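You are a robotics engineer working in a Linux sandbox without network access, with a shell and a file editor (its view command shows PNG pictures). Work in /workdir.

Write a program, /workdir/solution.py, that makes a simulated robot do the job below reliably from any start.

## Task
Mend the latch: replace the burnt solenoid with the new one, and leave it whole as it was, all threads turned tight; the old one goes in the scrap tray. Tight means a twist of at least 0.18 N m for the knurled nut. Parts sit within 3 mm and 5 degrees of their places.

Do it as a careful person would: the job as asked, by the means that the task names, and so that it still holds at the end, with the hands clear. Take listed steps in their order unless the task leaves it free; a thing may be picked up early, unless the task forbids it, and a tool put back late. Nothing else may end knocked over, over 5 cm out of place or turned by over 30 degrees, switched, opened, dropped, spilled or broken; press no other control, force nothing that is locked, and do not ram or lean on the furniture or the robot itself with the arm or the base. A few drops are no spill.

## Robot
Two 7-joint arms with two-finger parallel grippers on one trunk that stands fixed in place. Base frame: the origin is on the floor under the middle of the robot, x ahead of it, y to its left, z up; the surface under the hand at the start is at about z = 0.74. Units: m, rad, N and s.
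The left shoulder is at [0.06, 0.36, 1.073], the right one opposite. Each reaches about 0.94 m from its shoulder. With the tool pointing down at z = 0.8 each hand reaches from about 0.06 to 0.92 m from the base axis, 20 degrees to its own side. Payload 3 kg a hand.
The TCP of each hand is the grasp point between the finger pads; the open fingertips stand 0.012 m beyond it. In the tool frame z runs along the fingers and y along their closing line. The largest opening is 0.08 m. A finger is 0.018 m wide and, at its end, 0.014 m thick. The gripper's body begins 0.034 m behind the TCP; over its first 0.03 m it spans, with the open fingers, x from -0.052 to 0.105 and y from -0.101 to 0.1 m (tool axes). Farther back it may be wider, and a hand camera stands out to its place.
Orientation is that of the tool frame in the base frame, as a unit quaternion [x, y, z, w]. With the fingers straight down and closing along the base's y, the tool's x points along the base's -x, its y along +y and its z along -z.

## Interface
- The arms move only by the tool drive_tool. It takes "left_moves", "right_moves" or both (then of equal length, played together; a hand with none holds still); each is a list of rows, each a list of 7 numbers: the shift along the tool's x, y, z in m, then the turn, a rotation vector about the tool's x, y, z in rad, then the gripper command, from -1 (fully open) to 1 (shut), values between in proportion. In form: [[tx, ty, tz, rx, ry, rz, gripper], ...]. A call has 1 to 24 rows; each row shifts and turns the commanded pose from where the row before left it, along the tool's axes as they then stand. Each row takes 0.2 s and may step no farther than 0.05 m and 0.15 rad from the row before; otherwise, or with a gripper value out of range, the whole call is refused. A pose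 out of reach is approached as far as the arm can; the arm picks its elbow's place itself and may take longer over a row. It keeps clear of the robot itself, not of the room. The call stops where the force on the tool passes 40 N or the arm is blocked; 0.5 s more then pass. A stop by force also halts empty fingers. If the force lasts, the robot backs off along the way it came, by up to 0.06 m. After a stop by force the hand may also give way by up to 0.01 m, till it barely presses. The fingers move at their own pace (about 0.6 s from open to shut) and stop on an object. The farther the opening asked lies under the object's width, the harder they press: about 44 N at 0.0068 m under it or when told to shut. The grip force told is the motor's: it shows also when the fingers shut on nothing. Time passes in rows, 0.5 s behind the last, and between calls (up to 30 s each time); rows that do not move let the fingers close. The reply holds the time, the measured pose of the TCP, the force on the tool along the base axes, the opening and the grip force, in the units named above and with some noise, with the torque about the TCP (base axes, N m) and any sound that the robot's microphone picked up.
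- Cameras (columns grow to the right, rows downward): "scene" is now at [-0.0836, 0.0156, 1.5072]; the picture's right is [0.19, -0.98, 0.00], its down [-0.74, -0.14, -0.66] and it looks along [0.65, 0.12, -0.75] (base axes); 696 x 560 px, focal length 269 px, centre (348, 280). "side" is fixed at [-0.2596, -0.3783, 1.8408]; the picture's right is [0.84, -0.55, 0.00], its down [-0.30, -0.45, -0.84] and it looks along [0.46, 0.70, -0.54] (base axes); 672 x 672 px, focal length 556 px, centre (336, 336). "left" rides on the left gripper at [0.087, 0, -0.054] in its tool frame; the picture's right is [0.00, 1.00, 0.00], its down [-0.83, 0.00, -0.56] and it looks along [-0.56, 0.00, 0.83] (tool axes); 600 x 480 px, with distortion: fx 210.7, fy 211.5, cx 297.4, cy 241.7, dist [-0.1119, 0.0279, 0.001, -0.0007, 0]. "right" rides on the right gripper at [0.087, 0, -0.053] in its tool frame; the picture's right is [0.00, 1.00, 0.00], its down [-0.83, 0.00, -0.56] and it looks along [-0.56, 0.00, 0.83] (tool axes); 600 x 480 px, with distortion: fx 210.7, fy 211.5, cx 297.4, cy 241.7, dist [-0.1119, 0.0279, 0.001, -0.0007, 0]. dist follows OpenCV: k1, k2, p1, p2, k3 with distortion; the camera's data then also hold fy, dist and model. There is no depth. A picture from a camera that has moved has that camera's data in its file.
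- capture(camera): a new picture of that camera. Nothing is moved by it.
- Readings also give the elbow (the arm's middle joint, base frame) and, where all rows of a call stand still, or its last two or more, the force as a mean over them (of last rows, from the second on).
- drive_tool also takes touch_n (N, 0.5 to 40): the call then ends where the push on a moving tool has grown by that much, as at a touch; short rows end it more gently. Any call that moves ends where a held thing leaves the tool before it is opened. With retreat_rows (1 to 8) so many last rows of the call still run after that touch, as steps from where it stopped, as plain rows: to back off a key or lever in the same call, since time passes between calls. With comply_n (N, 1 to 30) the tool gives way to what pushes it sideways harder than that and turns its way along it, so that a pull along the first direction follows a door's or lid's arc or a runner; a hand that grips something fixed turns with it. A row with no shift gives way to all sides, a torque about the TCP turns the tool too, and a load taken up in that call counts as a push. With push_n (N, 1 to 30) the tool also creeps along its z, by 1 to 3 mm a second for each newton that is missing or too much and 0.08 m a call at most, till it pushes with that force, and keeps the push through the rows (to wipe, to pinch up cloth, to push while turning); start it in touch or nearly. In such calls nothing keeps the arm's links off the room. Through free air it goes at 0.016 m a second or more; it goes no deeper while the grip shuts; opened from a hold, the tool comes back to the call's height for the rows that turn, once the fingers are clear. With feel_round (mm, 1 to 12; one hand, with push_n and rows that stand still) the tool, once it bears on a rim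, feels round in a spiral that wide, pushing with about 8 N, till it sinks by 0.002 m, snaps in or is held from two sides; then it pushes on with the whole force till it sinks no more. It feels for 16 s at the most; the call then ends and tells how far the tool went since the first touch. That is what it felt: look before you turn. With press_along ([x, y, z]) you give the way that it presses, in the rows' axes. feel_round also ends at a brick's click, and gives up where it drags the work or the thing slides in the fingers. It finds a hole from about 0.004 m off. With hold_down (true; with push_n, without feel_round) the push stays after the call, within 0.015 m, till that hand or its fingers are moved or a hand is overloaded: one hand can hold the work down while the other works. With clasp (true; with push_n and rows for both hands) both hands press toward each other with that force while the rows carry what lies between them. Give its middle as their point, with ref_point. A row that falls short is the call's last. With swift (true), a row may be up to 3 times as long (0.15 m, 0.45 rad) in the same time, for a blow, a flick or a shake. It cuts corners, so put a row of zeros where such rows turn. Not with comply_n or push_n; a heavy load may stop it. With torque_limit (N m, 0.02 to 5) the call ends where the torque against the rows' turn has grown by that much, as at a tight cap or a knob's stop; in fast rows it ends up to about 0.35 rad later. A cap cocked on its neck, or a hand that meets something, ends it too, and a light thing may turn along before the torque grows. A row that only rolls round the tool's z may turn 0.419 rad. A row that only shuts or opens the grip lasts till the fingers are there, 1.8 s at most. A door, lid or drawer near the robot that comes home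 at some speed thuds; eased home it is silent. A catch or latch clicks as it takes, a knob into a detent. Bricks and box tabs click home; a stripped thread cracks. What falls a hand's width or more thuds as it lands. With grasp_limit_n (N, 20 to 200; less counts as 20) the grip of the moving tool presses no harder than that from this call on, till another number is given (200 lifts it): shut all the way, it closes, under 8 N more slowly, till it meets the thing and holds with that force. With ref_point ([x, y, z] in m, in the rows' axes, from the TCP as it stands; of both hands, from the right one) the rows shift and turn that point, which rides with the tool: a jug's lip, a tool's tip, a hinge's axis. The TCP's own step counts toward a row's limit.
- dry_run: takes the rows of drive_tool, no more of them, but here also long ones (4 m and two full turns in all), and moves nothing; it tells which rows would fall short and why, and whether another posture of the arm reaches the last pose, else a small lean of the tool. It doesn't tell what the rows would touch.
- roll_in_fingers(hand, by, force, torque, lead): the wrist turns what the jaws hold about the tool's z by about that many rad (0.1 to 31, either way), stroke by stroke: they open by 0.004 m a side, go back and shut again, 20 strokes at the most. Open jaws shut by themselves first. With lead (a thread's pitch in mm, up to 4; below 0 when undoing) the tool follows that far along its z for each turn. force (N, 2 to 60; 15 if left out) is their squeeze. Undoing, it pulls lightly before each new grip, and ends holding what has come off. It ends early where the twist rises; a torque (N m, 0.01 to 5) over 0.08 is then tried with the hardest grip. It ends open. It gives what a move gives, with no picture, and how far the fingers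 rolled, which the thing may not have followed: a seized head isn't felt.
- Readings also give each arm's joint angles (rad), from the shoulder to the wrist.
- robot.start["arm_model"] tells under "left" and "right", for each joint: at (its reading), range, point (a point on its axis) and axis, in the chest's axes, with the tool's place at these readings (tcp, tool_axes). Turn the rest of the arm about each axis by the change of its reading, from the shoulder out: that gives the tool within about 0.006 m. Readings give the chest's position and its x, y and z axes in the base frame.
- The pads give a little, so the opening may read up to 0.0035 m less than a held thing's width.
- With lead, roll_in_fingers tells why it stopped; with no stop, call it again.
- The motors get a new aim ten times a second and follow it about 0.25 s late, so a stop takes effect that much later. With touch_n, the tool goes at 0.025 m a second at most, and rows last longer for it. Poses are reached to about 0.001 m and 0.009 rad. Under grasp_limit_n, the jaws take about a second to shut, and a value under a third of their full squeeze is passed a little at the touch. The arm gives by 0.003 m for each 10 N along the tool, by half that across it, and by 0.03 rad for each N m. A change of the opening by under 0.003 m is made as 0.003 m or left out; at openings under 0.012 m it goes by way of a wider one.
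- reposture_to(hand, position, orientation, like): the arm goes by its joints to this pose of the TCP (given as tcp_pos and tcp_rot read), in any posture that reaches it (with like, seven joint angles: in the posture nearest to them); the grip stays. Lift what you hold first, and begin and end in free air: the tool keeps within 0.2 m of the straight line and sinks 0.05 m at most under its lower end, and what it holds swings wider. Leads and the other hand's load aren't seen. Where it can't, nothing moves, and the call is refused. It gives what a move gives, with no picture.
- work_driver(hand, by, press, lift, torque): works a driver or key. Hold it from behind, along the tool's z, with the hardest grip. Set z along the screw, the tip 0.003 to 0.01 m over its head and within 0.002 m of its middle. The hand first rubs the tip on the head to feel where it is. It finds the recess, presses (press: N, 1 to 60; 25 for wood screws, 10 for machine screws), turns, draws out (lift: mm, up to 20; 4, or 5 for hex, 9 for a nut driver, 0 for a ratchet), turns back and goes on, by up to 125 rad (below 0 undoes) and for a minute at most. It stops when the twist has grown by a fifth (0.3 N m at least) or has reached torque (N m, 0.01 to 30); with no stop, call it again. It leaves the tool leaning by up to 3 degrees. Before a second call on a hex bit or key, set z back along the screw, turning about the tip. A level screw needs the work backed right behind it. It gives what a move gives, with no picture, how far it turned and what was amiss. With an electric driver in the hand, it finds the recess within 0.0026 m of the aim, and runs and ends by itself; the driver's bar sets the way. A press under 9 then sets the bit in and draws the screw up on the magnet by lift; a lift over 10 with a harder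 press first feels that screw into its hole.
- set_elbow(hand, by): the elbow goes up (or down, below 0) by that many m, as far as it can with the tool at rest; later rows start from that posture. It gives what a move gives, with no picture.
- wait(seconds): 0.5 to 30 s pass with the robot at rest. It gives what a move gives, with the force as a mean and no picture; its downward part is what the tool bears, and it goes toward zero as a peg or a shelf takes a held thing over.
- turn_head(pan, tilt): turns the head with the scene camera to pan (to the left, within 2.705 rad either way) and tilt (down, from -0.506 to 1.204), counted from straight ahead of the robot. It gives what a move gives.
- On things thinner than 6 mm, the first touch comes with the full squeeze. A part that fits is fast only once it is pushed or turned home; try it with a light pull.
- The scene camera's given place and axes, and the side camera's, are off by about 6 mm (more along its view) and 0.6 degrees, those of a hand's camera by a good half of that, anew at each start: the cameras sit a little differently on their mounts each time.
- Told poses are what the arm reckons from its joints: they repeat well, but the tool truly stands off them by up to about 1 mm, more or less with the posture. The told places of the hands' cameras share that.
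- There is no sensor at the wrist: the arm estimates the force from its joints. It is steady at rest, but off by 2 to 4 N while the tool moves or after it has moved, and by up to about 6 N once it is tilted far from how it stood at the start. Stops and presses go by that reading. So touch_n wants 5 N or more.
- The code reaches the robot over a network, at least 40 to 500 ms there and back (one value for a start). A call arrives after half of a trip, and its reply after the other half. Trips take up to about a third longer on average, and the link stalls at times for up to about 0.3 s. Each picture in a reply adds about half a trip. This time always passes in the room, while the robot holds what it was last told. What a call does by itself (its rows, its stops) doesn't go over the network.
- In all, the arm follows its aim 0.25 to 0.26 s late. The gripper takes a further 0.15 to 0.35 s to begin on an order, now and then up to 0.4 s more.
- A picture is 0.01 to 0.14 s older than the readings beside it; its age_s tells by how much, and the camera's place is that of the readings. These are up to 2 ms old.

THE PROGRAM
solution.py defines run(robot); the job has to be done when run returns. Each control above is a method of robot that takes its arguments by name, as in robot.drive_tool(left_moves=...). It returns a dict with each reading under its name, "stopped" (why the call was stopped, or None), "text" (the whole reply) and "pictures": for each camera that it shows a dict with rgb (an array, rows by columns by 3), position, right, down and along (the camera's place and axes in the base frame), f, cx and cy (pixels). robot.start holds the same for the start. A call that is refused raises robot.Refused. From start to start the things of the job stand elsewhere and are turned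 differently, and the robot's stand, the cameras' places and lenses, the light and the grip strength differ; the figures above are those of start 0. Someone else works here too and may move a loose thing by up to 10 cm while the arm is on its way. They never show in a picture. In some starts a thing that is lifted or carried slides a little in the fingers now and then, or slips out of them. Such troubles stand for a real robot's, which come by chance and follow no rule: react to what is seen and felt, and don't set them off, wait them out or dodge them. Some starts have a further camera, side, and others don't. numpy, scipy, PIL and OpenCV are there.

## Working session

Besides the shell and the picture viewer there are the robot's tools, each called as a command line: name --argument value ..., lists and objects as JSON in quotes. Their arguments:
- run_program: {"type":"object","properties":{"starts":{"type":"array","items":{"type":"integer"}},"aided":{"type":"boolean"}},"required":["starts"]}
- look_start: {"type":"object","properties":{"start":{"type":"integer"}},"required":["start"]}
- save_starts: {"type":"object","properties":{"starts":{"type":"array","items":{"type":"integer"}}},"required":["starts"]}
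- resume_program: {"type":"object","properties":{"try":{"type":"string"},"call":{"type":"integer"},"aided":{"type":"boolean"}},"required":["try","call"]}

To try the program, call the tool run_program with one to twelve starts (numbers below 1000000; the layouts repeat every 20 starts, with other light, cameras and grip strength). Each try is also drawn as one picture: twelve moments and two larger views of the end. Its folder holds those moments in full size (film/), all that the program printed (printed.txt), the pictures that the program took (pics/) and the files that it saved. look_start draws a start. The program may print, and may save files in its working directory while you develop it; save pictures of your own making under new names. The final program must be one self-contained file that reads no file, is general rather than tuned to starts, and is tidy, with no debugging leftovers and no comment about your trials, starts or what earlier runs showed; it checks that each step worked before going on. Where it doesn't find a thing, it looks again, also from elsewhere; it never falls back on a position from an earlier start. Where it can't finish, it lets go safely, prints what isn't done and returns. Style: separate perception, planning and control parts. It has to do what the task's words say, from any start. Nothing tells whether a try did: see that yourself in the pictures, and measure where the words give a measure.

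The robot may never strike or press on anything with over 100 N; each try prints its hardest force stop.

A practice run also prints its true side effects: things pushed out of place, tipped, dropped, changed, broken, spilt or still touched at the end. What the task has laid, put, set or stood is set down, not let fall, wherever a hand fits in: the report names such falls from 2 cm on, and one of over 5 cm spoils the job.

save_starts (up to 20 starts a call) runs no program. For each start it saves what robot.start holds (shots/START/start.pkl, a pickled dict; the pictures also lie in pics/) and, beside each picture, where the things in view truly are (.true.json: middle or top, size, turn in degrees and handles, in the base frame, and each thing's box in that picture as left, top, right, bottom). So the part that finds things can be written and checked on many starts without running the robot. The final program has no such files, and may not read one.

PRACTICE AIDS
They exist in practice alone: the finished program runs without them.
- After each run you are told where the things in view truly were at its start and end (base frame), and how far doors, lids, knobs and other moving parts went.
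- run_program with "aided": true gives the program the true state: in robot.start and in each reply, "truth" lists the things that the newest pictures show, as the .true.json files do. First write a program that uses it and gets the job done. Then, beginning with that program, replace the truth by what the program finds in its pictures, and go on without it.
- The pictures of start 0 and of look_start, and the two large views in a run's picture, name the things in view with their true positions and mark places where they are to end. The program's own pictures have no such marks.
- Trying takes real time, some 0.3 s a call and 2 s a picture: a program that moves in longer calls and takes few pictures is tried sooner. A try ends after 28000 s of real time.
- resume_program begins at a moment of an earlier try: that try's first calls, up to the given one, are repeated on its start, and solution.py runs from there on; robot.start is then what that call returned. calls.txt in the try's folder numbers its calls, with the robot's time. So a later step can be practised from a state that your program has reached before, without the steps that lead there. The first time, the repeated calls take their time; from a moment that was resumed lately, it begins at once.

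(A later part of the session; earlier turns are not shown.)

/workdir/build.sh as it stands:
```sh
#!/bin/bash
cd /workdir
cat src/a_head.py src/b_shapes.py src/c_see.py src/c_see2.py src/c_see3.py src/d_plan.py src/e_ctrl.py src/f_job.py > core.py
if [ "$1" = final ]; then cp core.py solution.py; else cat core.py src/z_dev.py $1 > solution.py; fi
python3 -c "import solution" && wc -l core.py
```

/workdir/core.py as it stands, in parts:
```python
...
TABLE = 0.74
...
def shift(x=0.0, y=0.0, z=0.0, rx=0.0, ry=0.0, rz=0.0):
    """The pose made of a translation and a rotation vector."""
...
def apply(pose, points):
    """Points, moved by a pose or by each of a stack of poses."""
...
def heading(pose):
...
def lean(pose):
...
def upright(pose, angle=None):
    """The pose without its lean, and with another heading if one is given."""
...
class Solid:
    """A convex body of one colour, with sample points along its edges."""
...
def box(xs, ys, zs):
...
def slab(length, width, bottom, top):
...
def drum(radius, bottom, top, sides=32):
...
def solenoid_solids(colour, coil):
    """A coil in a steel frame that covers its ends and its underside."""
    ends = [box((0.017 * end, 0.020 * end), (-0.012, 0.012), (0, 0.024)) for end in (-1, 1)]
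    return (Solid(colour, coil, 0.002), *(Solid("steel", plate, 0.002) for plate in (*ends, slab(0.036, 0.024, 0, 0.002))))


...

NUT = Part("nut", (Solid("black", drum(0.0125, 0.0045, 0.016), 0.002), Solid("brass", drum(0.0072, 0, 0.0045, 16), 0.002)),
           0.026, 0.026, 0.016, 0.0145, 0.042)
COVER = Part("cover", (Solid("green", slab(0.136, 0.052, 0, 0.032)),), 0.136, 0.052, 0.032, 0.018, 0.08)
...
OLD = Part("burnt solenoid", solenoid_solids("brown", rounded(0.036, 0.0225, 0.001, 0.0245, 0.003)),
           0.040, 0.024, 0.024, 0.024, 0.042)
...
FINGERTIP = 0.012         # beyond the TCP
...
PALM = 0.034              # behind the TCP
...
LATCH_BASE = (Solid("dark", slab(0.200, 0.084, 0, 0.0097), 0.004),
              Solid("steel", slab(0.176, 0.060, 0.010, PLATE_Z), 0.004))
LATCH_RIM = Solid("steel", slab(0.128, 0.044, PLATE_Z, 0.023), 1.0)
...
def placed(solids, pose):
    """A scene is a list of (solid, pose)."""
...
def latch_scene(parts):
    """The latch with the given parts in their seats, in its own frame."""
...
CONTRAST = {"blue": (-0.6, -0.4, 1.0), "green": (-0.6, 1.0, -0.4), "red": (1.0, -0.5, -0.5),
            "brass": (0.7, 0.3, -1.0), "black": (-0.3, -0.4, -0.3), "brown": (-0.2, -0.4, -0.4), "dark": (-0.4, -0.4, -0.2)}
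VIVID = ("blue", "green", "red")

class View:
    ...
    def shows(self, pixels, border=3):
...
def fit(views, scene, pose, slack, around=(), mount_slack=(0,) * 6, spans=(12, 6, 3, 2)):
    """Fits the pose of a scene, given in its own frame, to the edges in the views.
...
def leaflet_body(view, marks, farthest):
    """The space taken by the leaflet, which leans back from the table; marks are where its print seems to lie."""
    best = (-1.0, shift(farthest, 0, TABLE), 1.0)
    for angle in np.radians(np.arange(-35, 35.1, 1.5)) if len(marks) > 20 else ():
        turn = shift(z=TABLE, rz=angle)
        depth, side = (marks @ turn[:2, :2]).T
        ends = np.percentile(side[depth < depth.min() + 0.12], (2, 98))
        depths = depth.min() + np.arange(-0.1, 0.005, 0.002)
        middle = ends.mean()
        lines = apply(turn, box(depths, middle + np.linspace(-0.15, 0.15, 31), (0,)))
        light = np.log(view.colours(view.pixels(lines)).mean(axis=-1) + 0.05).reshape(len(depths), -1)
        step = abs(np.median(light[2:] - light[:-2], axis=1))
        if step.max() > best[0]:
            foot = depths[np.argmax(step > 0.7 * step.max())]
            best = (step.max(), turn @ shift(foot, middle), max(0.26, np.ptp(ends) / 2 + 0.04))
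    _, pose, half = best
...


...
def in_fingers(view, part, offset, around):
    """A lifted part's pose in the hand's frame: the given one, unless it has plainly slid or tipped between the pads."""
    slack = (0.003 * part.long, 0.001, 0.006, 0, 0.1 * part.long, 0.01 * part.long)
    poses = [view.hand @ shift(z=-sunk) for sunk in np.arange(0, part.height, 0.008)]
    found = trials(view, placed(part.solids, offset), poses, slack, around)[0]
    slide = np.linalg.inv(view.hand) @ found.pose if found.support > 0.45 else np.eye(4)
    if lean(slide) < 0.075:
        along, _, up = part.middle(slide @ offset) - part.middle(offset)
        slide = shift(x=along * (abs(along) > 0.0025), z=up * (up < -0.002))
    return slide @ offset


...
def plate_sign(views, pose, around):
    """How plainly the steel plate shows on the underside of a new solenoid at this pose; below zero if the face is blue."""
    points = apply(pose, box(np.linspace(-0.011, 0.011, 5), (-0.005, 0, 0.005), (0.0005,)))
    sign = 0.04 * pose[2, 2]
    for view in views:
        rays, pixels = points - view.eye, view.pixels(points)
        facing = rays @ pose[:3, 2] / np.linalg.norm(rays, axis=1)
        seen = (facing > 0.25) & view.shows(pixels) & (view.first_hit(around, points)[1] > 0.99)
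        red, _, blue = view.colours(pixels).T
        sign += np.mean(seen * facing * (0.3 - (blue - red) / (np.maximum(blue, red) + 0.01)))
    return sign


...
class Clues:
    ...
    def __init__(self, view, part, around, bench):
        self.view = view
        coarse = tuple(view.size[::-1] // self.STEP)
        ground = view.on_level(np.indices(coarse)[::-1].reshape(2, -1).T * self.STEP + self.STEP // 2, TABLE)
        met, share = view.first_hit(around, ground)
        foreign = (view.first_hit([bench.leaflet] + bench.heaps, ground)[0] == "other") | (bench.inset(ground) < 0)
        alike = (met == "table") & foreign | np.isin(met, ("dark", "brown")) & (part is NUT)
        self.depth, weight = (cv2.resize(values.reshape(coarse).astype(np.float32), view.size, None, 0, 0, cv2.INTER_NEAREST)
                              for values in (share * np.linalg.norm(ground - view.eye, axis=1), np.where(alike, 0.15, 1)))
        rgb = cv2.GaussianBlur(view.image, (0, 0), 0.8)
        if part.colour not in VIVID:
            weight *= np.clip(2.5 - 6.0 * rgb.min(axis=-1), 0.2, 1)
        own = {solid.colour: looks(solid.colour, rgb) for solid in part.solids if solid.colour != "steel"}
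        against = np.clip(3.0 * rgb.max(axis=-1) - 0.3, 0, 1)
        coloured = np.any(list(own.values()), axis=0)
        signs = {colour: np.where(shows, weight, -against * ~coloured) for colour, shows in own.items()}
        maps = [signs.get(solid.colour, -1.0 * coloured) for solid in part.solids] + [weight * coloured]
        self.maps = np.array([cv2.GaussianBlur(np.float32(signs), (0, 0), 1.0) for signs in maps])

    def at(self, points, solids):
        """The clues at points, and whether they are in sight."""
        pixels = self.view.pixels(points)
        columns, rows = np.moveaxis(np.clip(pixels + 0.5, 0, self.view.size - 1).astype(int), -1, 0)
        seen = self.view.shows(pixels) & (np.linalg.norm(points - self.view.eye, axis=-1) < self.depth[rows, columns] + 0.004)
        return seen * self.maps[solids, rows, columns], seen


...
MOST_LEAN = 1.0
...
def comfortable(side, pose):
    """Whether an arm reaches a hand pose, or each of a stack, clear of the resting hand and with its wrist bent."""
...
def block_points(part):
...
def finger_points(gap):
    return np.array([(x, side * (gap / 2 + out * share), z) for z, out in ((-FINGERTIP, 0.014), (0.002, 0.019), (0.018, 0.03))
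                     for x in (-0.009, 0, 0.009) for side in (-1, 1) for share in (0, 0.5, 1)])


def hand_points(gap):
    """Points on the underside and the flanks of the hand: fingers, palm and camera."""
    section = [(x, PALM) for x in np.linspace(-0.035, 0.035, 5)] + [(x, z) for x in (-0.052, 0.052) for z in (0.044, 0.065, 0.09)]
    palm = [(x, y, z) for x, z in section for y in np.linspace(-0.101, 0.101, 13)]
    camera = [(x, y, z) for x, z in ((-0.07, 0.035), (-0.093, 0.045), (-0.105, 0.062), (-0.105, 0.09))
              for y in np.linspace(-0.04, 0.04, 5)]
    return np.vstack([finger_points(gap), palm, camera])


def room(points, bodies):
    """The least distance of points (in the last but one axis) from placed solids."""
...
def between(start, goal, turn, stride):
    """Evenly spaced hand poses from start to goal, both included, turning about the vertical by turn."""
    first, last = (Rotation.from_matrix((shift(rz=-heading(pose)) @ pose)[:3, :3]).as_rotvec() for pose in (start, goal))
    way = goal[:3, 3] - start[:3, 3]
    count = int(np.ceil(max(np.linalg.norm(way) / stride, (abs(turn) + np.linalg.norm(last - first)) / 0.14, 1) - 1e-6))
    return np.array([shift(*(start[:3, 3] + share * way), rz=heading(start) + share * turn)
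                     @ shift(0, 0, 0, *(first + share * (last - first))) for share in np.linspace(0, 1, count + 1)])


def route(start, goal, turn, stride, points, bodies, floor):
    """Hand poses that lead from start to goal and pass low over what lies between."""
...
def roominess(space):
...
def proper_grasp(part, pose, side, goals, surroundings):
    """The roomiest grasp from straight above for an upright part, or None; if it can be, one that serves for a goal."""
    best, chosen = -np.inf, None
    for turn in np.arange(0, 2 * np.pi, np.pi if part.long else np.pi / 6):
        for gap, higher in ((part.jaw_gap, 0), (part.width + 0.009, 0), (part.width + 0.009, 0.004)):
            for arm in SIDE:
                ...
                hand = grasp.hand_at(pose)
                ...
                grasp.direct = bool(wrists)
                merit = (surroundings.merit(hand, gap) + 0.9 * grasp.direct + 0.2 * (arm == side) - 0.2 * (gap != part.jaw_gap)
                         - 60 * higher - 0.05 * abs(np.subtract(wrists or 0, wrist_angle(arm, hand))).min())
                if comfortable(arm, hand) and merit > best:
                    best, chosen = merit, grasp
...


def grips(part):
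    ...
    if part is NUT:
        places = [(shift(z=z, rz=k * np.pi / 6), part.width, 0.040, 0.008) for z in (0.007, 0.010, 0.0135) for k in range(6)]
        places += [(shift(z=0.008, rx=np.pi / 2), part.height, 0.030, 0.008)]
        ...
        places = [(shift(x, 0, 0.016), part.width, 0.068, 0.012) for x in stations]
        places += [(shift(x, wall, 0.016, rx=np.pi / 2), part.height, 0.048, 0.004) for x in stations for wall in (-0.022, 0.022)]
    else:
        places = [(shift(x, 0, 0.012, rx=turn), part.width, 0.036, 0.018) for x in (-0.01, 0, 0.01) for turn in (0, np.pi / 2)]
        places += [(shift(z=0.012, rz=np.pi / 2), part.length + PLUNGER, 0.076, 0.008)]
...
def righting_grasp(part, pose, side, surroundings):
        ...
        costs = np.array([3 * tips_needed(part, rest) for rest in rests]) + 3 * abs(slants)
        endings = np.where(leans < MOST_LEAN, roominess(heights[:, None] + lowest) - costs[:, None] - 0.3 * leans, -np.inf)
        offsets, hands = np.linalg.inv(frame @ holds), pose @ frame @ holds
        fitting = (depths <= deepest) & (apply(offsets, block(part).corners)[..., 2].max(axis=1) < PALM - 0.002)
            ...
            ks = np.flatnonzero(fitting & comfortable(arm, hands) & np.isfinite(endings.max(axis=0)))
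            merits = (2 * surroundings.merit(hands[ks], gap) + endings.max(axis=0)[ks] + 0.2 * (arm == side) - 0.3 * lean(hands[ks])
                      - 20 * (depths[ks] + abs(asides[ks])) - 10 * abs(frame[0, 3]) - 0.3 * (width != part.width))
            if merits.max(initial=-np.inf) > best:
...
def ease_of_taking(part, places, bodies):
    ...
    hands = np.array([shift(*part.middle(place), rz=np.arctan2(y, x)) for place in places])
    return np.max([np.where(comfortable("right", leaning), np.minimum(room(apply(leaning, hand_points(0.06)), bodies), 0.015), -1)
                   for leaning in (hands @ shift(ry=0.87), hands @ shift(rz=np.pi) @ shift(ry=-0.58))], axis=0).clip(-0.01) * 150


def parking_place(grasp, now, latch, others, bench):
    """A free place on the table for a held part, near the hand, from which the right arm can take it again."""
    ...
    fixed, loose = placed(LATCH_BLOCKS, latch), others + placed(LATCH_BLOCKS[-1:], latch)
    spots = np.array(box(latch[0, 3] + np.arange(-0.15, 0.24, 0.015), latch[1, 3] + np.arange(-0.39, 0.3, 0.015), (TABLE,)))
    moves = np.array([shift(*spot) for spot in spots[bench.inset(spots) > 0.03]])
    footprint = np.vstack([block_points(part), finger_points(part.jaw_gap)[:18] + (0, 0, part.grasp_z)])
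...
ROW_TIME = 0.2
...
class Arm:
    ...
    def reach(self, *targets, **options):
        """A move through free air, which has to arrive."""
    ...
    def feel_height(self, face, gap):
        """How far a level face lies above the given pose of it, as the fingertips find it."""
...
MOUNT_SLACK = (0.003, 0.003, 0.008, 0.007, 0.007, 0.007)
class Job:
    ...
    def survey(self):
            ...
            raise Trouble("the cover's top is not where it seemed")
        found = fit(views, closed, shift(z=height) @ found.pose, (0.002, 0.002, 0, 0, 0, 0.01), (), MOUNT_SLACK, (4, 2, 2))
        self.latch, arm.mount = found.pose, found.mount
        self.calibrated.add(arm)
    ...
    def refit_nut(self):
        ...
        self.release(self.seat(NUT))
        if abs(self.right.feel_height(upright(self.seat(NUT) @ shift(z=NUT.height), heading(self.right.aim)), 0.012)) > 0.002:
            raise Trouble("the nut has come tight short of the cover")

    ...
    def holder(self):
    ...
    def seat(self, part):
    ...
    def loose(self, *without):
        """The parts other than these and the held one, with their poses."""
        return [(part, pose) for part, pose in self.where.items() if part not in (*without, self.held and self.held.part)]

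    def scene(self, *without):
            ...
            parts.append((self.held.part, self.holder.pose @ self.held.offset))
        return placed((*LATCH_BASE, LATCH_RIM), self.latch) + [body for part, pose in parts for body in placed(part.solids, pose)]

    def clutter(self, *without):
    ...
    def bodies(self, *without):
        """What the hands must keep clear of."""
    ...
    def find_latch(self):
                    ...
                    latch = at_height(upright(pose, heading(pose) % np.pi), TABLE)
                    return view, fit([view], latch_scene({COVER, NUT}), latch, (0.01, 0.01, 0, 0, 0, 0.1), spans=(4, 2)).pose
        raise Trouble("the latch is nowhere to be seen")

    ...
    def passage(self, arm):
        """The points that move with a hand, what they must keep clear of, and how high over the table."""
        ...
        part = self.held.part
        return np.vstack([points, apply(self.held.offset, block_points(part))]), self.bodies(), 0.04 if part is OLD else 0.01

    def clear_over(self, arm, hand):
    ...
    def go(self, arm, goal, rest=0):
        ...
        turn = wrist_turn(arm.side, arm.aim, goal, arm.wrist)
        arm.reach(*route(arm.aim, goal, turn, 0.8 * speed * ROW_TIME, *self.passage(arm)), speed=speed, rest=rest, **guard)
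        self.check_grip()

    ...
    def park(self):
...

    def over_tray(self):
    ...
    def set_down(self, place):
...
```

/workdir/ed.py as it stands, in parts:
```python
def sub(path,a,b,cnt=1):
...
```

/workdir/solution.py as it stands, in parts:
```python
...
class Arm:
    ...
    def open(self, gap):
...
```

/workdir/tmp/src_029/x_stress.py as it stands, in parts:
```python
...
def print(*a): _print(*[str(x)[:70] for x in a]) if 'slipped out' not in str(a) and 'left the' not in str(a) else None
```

resume_program --try "030_start121" --call 83 --aided true

```text
start 121: the program ran to its end; ended at 136 s after 0 calls; force stops 0; side effects: none; picture: runs/031_start121/film.png
truly, at the start (base frame, m): solenoid middle [0.485, -0.136, 0.752], turned 149.0 degrees; latch cover middle [0.398, -0.099, 0.769], turned -90.0 degrees; knurled nut middle [0.398, -0.099, 0.793], turned -90.0 degrees; scrap tray top [0.302, -0.103, 0.744], turned -80.0 degrees; orange t-shirt middle [0.397, -0.606, 0.763], its own corners (two of the hem, then the upper outer ends) [[0.308, -0.626, 0.742], [0.378, -0.685, 0.755], [0.452, -0.694, 0.751], [0.362, -0.505, 0.741]], the middle of its top edge [0.504, -0.639, 0.754], 24% lying open; leaflet middle [0.755, -0.195, 0.873], turned -102.0 degrees; scrap tray middle [0.302, -0.103, 0.752], turned -80.0 degrees
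truly, at the end (base frame, m): solenoid middle [0.486, -0.136, 0.752], turned 149.0 degrees; latch cover middle [0.398, -0.099, 0.769], turned -90.0 degrees; knurled nut middle [0.456, -0.159, 0.753], turned -104.0 degrees; scrap tray top [0.302, -0.103, 0.744], turned -80.0 degrees; scrap tray middle [0.302, -0.103, 0.752], turned -80.0 degrees; leaflet middle [0.755, -0.195, 0.873], turned -102.0 degrees
Traceback (most recent call last):
  File "solution.py", line 1930, in run
    try: _run(p)
         ~~~~^^^
  File "solution.py", line 1841, in run
    job = Job(robot)
  File "solution.py", line 1319, in __init__
    self.arms = {side: Arm(robot, side) for side in SIDE}
                       ~~~^^^^^^^^^^^^^
  File "solution.py", line 1139, in __init__
    self.camera_to_hand = np.linalg.inv(camera_pose(robot.start["pictures"][side])) @ self.pose
                                                    ~~~~~~~~~~~~~~~~~~~~~~~^^^^^^
KeyError: 'left'
```

resume_program --try "030_start127" --call 85 --aided true

```text
start 127: the program ran to its end; ended at 144 s after 0 calls; force stops 0; side effects: none; picture: runs/032_start127/film.png
truly, at the start (base frame, m): solenoid middle [0.598, -0.005, 0.752], turned -117.0 degrees; latch cover middle [0.498, 0.101, 0.769], turned -90.0 degrees; knurled nut middle [0.498, 0.101, 0.793], turned -90.0 degrees; scrap tray top [0.532, 0.273, 0.744], turned 1.0 degrees; scrap tray middle [0.532, 0.273, 0.752], turned 1.0 degrees; leaflet middle [0.839, 0.02, 0.873], turned -79.0 degrees
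truly, at the end (base frame, m): solenoid middle [0.598, -0.005, 0.752], turned -117.0 degrees; latch cover middle [0.498, 0.101, 0.769], turned -90.0 degrees; knurled nut middle [0.7, 0.182, 0.754], turned 32.0 degrees; scrap tray top [0.532, 0.273, 0.744], turned 1.0 degrees; scrap tray middle [0.532, 0.273, 0.752], turned 1.0 degrees; leaflet middle [0.839, 0.02, 0.873], turned -79.0 degrees
Traceback (most recent call last):
  File "solution.py", line 1930, in run
    try: _run(p)
         ~~~~^^^
  File "solution.py", line 1841, in run
    job = Job(robot)
  File "solution.py", line 1319, in __init__
    self.arms = {side: Arm(robot, side) for side in SIDE}
                       ~~~^^^^^^^^^^^^^
  File "solution.py", line 1139, in __init__
    self.camera_to_hand = np.linalg.inv(camera_pose(robot.start["pictures"][side])) @ self.pose
                                                    ~~~~~~~~~~~~~~~~~~~~~~~^^^^^^
KeyError: 'left'
```

```bash
cd /workdir && cat > src/x_resume.py <<'EOF'

# ---- development tail: makes a full start from a resumed moment
_run2=run
def run(robot):
    class R:
        Refused=robot.Refused
        def __getattr__(s,n): return getattr(robot,n)
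    r=R(); st=dict(robot.wait(seconds=0.5)); st['pictures']={c:robot.capture(camera=c)['pictures'][c] for c in ('left','right','scene')}; r.start=st
    _run2(r)
EOF
./build.sh src/x_resume.py
```

```text
1851 core.py
```

resume_program --try "030_start121" --call 83 --aided true

```text
start 121: the program ran to its end; ended at 584 s after 256 calls; force stops 0; side effects: none; picture: runs/033_start121/film.png
truly, at the start (base frame, m): solenoid middle [0.485, -0.136, 0.752], turned 149.0 degrees; latch cover middle [0.398, -0.099, 0.769], turned -90.0 degrees; knurled nut middle [0.398, -0.099, 0.793], turned -90.0 degrees; scrap tray top [0.302, -0.103, 0.744], turned -80.0 degrees; orange t-shirt middle [0.397, -0.606, 0.763], its own corners (two of the hem, then the upper outer ends) [[0.308, -0.626, 0.742], [0.378, -0.685, 0.755], [0.452, -0.694, 0.751], [0.362, -0.505, 0.741]], the middle of its top edge [0.504, -0.639, 0.754], 24% lying open; leaflet middle [0.755, -0.195, 0.873], turned -102.0 degrees; scrap tray middle [0.302, -0.103, 0.752], turned -80.0 degrees
truly, at the end (base frame, m): solenoid middle [0.398, -0.131, 0.765], turned -90.0 degrees; latch cover middle [0.398, -0.099, 0.769], turned -90.0 degrees; knurled nut middle [0.398, -0.099, 0.793], turned 127.0 degrees; burnt solenoid middle [0.293, -0.102, 0.756], turned -25.0 degrees; scrap tray top [0.299, -0.103, 0.744], turned -80.0 degrees; orange t-shirt middle [0.397, -0.606, 0.763], its own corners (two of the hem, then the upper outer ends) [[0.308, -0.626, 0.742], [0.378, -0.685, 0.755], [0.452, -0.694, 0.751], [0.362, -0.505, 0.741]], the middle of its top edge [0.504, -0.639, 0.754], 24% lying open
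the fingers did not close on the nut; trying again
the fingers have no room at the nut; trying again
The latch is mended, and the burnt solenoid lies in the scrap tray.
```

resume_program --try "030_start127" --call 85 --aided true

```text
start 127: the program ran to its end; ended at 1100 s after 481 calls; force stops 0; side effects: none; picture: runs/034_start127/film.png
truly, at the start (base frame, m): solenoid middle [0.598, -0.005, 0.752], turned -117.0 degrees; latch cover middle [0.498, 0.101, 0.769], turned -90.0 degrees; knurled nut middle [0.498, 0.101, 0.793], turned -90.0 degrees; scrap tray top [0.532, 0.273, 0.744], turned 1.0 degrees; scrap tray middle [0.532, 0.273, 0.752], turned 1.0 degrees; leaflet middle [0.839, 0.02, 0.873], turned -79.0 degrees
truly, at the end (base frame, m): latch cover middle [0.498, 0.101, 0.769], turned -90.0 degrees; knurled nut middle [0.498, 0.101, 0.793], turned 51.0 degrees; burnt solenoid middle [0.529, 0.279, 0.756], turned -54.0 degrees; scrap tray top [0.532, 0.273, 0.744], turned 1.0 degrees; orange t-shirt middle [0.497, -0.406, 0.763], its own corners (two of the hem, then the upper outer ends) [[0.408, -0.426, 0.742], [0.478, -0.485, 0.755], [0.552, -0.494, 0.751], [0.462, -0.305, 0.741]], the middle of its top edge [0.604, -0.439, 0.754], 24% lying open; scrap tray middle [0.532, 0.273, 0.752], turned 1.0 degrees
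the fingers did not close on the nut; trying again
the right hand was stopped on its way (stopped in row 5 (right hand): the force on the tool changed by as much as was asked; the commanded pose now lies on the row's line, as far along as the tool got); trying again
the right hand was stopped on its way (stopped in row 7 (right hand): the held thing left the tool; the commanded pose is now the measured one); trying again
the new solenoid does not sit in its place; trying again
The latch is mended, and the burnt solenoid lies in the scrap tray.
```

```bash
cd /workdir && python3 lv.py 034 127 0 600 | grep -B7 -A4 "^!!" | cut -c1-150 | sed -n 12,75p
```

```text
>> pick cover
 proper_grasp right [0,0,-18][0,0,0] w0.052 g0.08 False rest [0,0,0][0,0,0]
#132 r 1 G [0.4976,0.1007,0.7715] [-0.2,-0.1,89.8] o 0.0515 39.5 
 parking_place [481.9,-79.4,740][0,0,89.7]
>> set_down
#134 r 13 T15.0 [0.4913,0.0382,0.8206] [-0.3,-0.2,89.8] o 0.0517 39.9 TOUCH
!! take_off the right hand was stopped on its way (stopped in row 5 (right hand): the force on the tool changed by as much as was asked; the commanded
 in_fingers SLID [0,0,-18][0,0,0] -> [0,0,-35.7][0,0,0]
 parking_place [481.9,-79.4,740][0,0,89.7]
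>> set_down
#138 r 10 T15.0 [0.4902,0.0208,0.8374] [-0.0,0.3,89.8] o 0.0 6.3 SLIP
--
 filled True
 find new solenoid [593.7,-10.5,740][0,0,62.8]
>> pick new solenoid
 proper_grasp right [0,0,-24][0,0,0] w0.024 g0.042 True rest [0,0,0][0,0,0]
#209 r 1 G [0.5933,-0.0101,0.7644] [-0.0,0.2,62.9] o 0.0234 40.0 
>> insert
#211 r 9 T15.0 [0.4992,0.0418,0.7992] [-0.3,-0.0,89.4] o 0.0 28.7 SLIP
!! install the right hand was stopped on its way (stopped in row 7 (right hand): the held thing left the tool; the commanded pose is now the measured 
 find new solenoid [503.2,30.8,760.7][0.3,20.9,-91.9]
>> pick new solenoid
 righting_grasp right [-0,-0,-16][0,0,-180] w0.024 g0.036 False rest [0,0,0][0,0,-180]
#229 r 1 G [0.5026,0.0253,0.7755] [0.0,-21.2,88.2] o 0.0237 40.2 
--
 proper_grasp right [0,0,-24][0,0,0] w0.024 g0.042 True rest [0,0,0][0,0,0]
#250 r 1 G [0.6018,0.0271,0.7642] [0.1,-0.1,112.8] o 0.0234 39.9 
>> insert
 in_fingers SLID [0,0,-24][0,0,0] -> [0,0,-32.3][0,0,0]
#257 r 8 T8.0 [0.4977,0.0617,0.7896] [0.3,0.3,89.5] o 0.0229 39.8 TOUCH
#258 r 4 T12 [0.4975,0.0637,0.7867] [-0.1,0.2,89.7] o 0.0229 40.2 TOUCH
 find new solenoid [496.8,59,756][-1,6.7,89.6]
!! install the new solenoid does not sit in its place
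 find new solenoid [497.1,58.8,756.3][-2.1,6.8,89.8]
>> pick new solenoid
 righting_grasp right [0,0,-24][0,0,0] w0.024 g0.036 False rest [0,0,0][0,0,0]
#284 r 1 G [0.4962,0.0623,0.7796] [-2.1,6.8,89.6] o 0.0234 39.7 
```

```bash
cd /workdir && cp -r src tmp/src_034 && ./build.sh final && python3 - <<'EOF'
import ast,re,collections
src=open('solution.py').read(); tree=ast.parse(src)
uses=collections.Counter()
for n in ast.walk(tree):
    if isinstance(n,ast.Name) and isinstance(n.ctx,ast.Load): uses[n.id]+=1
    if isinstance(n,ast.Attribute) and isinstance(n.ctx,ast.Load): uses[n.attr]+=1
for n in ast.walk(tree):
    if isinstance(n,(ast.FunctionDef,ast.ClassDef)) and not uses[n.name] and not n.name.startswith('__'): print('unused def',n.name)
    if isinstance(n,ast.Attribute) and isinstance(n.ctx,ast.Store) and not uses[n.attr]: print('unused attr',n.attr)
    if isinstance(n,ast.FunctionDef):
        st={x.id for x in ast.walk(n) if isinstance(x,ast.Name) and isinstance(x.ctx,ast.Store)}|{a.arg for a in n.args.args}
        ld={x.id for x in ast.walk(n) if isinstance(x,ast.Name) and isinstance(x.ctx,ast.Load)}
        if st-ld-{'_','self'}: print('unused local',n.name,st-ld)
for n in tree.body:
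    if isinstance(n,ast.Assign):
        for x in ast.walk(n.targets[0]):
            if isinstance(x,ast.Name) and not uses[x.id]: print('unused const',x.id)
    if isinstance(n,(ast.Import,ast.ImportFrom)):
        for a in n.names:
            if not uses[a.asname or a.name]: print('unused import',a.name)
L=src.split('\n'); print(len(L),collections.Counter(min(len(l)//5*5,135) for l in L if len(l)>=115))
for i,l in enumerate(L):
    if len(l)>120: print(i+1,len(l),l.strip()[:70])
EOF
```

```text
1851 core.py
unused def run
1852 Counter({115: 26, 120: 21, 125: 10, 130: 5})
146 123 return (Solid(colour, coil, 0.002), *(Solid("steel", plate, 0.002) for
180 123 NUT = Part("nut", (Solid("black", drum(0.0125, 0.0045, 0.016), 0.002),
238 124 "brass": (0.7, 0.3, -1.0), "black": (-0.3, -0.4, -0.3), "brown": (-0.2
518 122 return Solid("other", box((0.0, 1.0), (-half, half), (-0.005,)) + box(
580 121 """A lifted part's pose in the hand's frame: the given one, unless it 
625 124 """How plainly the steel plate shows on the underside of a new solenoi
692 125 self.depth, weight = (cv2.resize(values.reshape(coarse).astype(np.floa
693 122 for values in (share * np.linalg.norm(ground - view.eye, axis=1), np.w
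708 126 seen = self.view.shows(pixels) & (np.linalg.norm(points - self.view.ey
891 126 return np.array([(x, side * (gap / 2 + out * share), z) for z, out in 
897 130 section = [(x, PALM) for x in np.linspace(-0.035, 0.035, 5)] + [(x, z)
922 121 first, last = (Rotation.from_matrix((shift(rz=-heading(pose)) @ pose)[
994 127 merit = (surroundings.merit(hand, gap) + 0.9 * grasp.direct + 0.2 * (a
1005 125 places = [(shift(z=z, rz=k * np.pi / 6), part.width, 0.040, 0.008) for
1010 130 places += [(shift(x, wall, 0.016, rx=np.pi / 2), part.height, 0.048, 0
1012 127 places = [(shift(x, 0, 0.012, rx=turn), part.width, 0.036, 0.018) for 
1041 123 endings = np.where(leans < MOST_LEAN, roominess(heights[:, None] + low
1046 132 merits = (2 * surroundings.merit(hands[ks], gap) + endings.max(axis=0)
1070 130 return np.max([np.where(comfortable("right", leaning), np.minimum(room
1071 129 for leaning in (hands @ shift(ry=0.87), hands @ shift(rz=np.pi) @ shif
1078 124 spots = np.array(box(latch[0, 3] + np.arange(-0.15, 0.24, 0.015), latc
1363 123 found = fit(views, closed, shift(z=height) @ found.pose, (0.002, 0.002
1425 126 if abs(self.right.feel_height(upright(self.seat(NUT) @ shift(z=NUT.hei
1443 122 return [(part, pose) for part, pose in self.where.items() if part not 
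1450 130 return placed((*LATCH_BASE, LATCH_RIM), self.latch) + [body for part, 
1474 125 return view, fit([view], latch_scene({COVER, NUT}), latch, (0.01, 0.01
1593 125 return np.vstack([points, apply(self.held.offset, block_points(part))]
1624 123 arm.reach(*route(arm.aim, goal, turn, 0.8 * speed * ROW_TIME, *self.pa
1696 123 self.set_down(parking_place(self.held, self.holder.aim, self.latch, se
```

```bash
cd /workdir && cp core.py tmp/core_before_wrap.py && python3 - <<'EOF'
from ed import sub
sub('b_shapes.py','''    return (Solid(colour, coil, 0.002), *(Solid("steel", plate, 0.002) for plate in (*ends, slab(0.036, 0.024, 0, 0.002))))
''','''    plates = ends + [slab(0.036, 0.024, 0, 0.002)]
    return (Solid(colour, coil, 0.002), *(Solid("steel", plate, 0.002) for plate in plates))
''')
sub('b_shapes.py','''0.016), 0.002), Solid("brass", drum(0.0072, 0, 0.0045, 16), 0.002)),
''','''0.016), 0.002),
                   Solid("brass", drum(0.0072, 0, 0.0045, 16), 0.002)),
''')
sub('c_see.py','''            "brass": (0.7, 0.3, -1.0), "black": (-0.3, -0.4, -0.3), "brown": (-0.2, -0.4, -0.4), "dark"''','''            "brass": (0.7, 0.3, -1.0), "black": (-0.3, -0.4, -0.3), "brown": (-0.2, -0.4, -0.4),
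            "dark"''')
sub('c_see2.py','''    return Solid("other", box((0.0, 1.0), (-half, half), (-0.005,)) + box((0.17, 1.0), (-half, half), (0.27,)), 9.0), pose
''','''    corners = box((0.0, 1.0), (-half, half), (-0.005,)) + box((0.17, 1.0), (-half, half), (0.27,))
    return Solid("other", corners, 9.0), pose
''')
sub('c_see2.py',"the given one, unless it has plainly slid or tipped between the pads.","the given one, unless it has plainly slid or tipped.")
sub('c_see2.py',"How plainly the steel plate shows on the underside of a new solenoid at this pose; below zero if the face is blue.","How plainly the steel plate shows under a new solenoid at this pose; below zero if that face is blue.")
sub('c_see3.py','''        self.depth, weight = (cv2.resize(values.reshape(coarse).astype(np.float32), view.size, None, 0, 0, cv2.INTER_NEAREST)
                              for values in (share * np.linalg.norm(ground - view.eye, axis=1), np.where(alike, 0.15, 1)))
''','''        self.depth, weight = (
            cv2.resize(np.float32(values).reshape(coarse), view.size, interpolation=cv2.INTER_NEAREST)
            for values in (share * np.linalg.norm(ground - view.eye, axis=1), np.where(mistakable, 0.15, 1)))
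''')
sub('c_see3.py','''        alike = (met == "table")''','''        mistakable = (met == "table")''')
sub('c_see3.py','''        seen = self.view.shows(pixels) & (np.linalg.norm(points - self.view.eye, axis=-1) < self.depth[rows, columns] + 0.004)
''','''        distances = np.linalg.norm(points - self.view.eye, axis=-1)
        seen = self.view.shows(pixels) & (distances < self.depth[rows, columns] + 0.004)
''')
sub('d_plan.py','''share), z) for z, out in ((-FINGERTIP''','''share), z)
                     for z, out in ((-FINGERTIP''')
sub('d_plan.py','''    section = [(x, PALM) for x in np.linspace(-0.035, 0.035, 5)] + [(x, z) for x in (-0.052, 0.052) for z in (0.044, 0.065, 0.09)]
''','''    section = [(x, PALM) for x in np.linspace(-0.035, 0.035, 5)]
    section += [(x, z) for x in (-0.052, 0.052) for z in (0.044, 0.065, 0.09)]
''')
sub('d_plan.py',''').as_rotvec() for pose in (start, goal))''',''').as_rotvec()
                   for pose in (start, goal))''')
sub('d_plan.py','''0.2 * (arm == side) - 0.2 * (gap != part.jaw_gap)
                         - 60 * higher - 0.05''','''0.2 * (arm == side)
                         - 0.2 * (gap != part.jaw_gap) - 60 * higher
                         - 0.05''')
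sub('d_plan.py','''0.040, 0.008) for z in (0.007''','''0.040, 0.008)
                  for z in (0.007''')
sub('d_plan.py','''0.048, 0.004) for x in stations''','''0.048, 0.004)
                   for x in stations''')
sub('d_plan.py','''0.036, 0.018) for x in''','''0.036, 0.018)
                  for x in''')
sub('d_plan.py','''        endings = np.where(leans < MOST_LEAN, roominess(heights[:, None] + lowest) - costs[:, None] - 0.3 * leans, -np.inf)
''','''        endings = roominess(heights[:, None] + lowest) - costs[:, None] - 0.3 * leans
        endings[leans >= MOST_LEAN] = -np.inf
''')
sub('d_plan.py','''0.2 * (arm == side) - 0.3 * lean(hands[ks])
                      - 20 * (depths[ks] + abs(asides[ks])) - 10 * abs(frame[0, 3]) - 0.3 * (width != part.width))''','''0.2 * (arm == side)
                      - 0.3 * lean(hands[ks]) - 20 * (depths[ks] + abs(asides[ks])) - 10 * abs(frame[0, 3])
                      - 0.3 * (width != part.width))''')
sub('d_plan.py','''    return np.max([np.where(comfortable("right", leaning), np.minimum(room(apply(leaning, hand_points(0.06)), bodies), 0.015), -1)
                   for leaning in (hands @ shift(ry=0.87), hands @ shift(rz=np.pi) @ shift(ry=-0.58))], axis=0).clip(-0.01) * 150
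''','''    spaces = [np.where(comfortable("right", leaning), room(apply(leaning, hand_points(0.06)), bodies), -1)
              for leaning in (hands @ shift(ry=0.87), hands @ shift(rz=np.pi) @ shift(ry=-0.58))]
    return 150 * np.max(spaces, axis=0).clip(-0.01, 0.015)
''')
sub('d_plan.py','''    spots = np.array(box(latch[0, 3] + np.arange(-0.15, 0.24, 0.015), latch[1, 3] + np.arange(-0.39, 0.3, 0.015), (TABLE,)))
''','''    xs, ys = latch[0, 3] + np.arange(-0.15, 0.24, 0.015), latch[1, 3] + np.arange(-0.39, 0.3, 0.015)
    spots = np.array(box(xs, ys, (TABLE,)))
''')
sub('f_job.py','''        found = fit(views, closed, shift(z=height) @ found.pose, (0.002, 0.002, 0, 0, 0, 0.01), (), MOUNT_SLACK, (4, 2, 2))
''','''        felt = shift(z=height) @ found.pose
        found = fit(views, closed, felt, (0.002, 0.002, 0, 0, 0, 0.01), (), MOUNT_SLACK, (4, 2, 2))
''')
sub('f_job.py','''        if abs(self.right.feel_height(upright(self.seat(NUT) @ shift(z=NUT.height), heading(self.right.aim)), 0.012)) > 0.002:
''','''        top = upright(self.seat(NUT) @ shift(z=NUT.height), heading(self.right.aim))
        if abs(self.right.feel_height(top, 0.012)) > 0.002:
''')
sub('f_job.py','''        return [(part, pose) for part, pose in self.where.items() if part not in (*without, self.held and self.held.part)]
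''','''        held = self.held and self.held.part
        return [(part, pose) for part, pose in self.where.items() if part not in (*without, held)]
''')
sub('f_job.py','''        return placed((*LATCH_BASE, LATCH_RIM), self.latch) + [body for part, pose in parts for body in placed(part.solids, pose)]
''','''        return (placed((*LATCH_BASE, LATCH_RIM), self.latch)
                + [body for part, pose in parts for body in placed(part.solids, pose)])
''')
sub('f_job.py','''                    return view, fit([view], latch_scene({COVER, NUT}), latch, (0.01, 0.01, 0, 0, 0, 0.1), spans=(4, 2)).pose
''','''                    found = fit([view], latch_scene({COVER, NUT}), latch, (0.01, 0.01, 0, 0, 0, 0.1), spans=(4, 2))
                    return view, found.pose
''')
sub('f_job.py','''        return np.vstack([points, apply(self.held.offset, block_points(part))]), self.bodies(), 0.04 if part is OLD else 0.01
''','''        points = np.vstack([points, apply(self.held.offset, block_points(part))])
        return points, self.bodies(), 0.04 if part is OLD else 0.01
''')
sub('f_job.py','''        arm.reach(*route(arm.aim, goal, turn, 0.8 * speed * ROW_TIME, *self.passage(arm)), speed=speed, rest=rest, **guard)
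''','''        way = route(arm.aim, goal, turn, 0.8 * speed * ROW_TIME, *self.passage(arm))
        arm.reach(*way, speed=speed, rest=rest, **guard)
''')
sub('f_job.py','''        self.set_down(parking_place(self.held, self.holder.aim, self.latch, self.clutter() + self.bench.heaps, self.bench))
''','''        others = self.clutter() + self.bench.heaps
        self.set_down(parking_place(self.held, self.holder.aim, self.latch, others, self.bench))
''')
EOF
./build.sh final; awk 'length>120{print FILENAME": "FNR": "length}' solution.py; OMP_NUM_THREADS=1 timeout 200 python3 t37.py 5 100 | tail -4; python3 t43.py 2>&1 | head -7 | cut -c1-150; ./build.sh src/x_stress.py
```

```text
1876 core.py
025_start18 nut [432.01 231.71 756.  ] [180.     0.    33.46] l2l1l0r0D
30 30 [ 4  7 13  5  1]
('right', '[ 319.33 -344.09  756.5 ] [ 0.   -0.   -0.91]', 0.026, np.float64(0.6006013536625491))
[ 493.   -140.21  756.  ] [  0.   0. 149.]
[493.91 -81.29 740.  ] [  0.     0.   157.18]
('right', '[ 465.15 -162.68  759.05] [  0.   -35.   164.96]', 0.026)
85 [0.529 0.105 0.81 ] [0.53 0.11 0.88] wide [[0.529, 0.105, 0.76], [0.529, 0.14, 0.76], [0.529, 0.07, 0.76], [0.599, 0.01, 0.75]] find False
93 [0.527 0.149 0.745] [0.53 0.15 0.84] wide [[0.527, 0.164, 0.76], [0.527, 0.084, 0.75], [0.597, 0.019, 0.75], [0.362, 0.039, 0.77]] find False
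101 [0.523 0.154 0.748] [0.52 0.15 0.82] wide [[0.528, 0.164, 0.75], [0.598, 0.019, 0.75], [0.438, 0.069, 0.8], [0.443, 0.154, 0.8]] find False
1876 core.py
```

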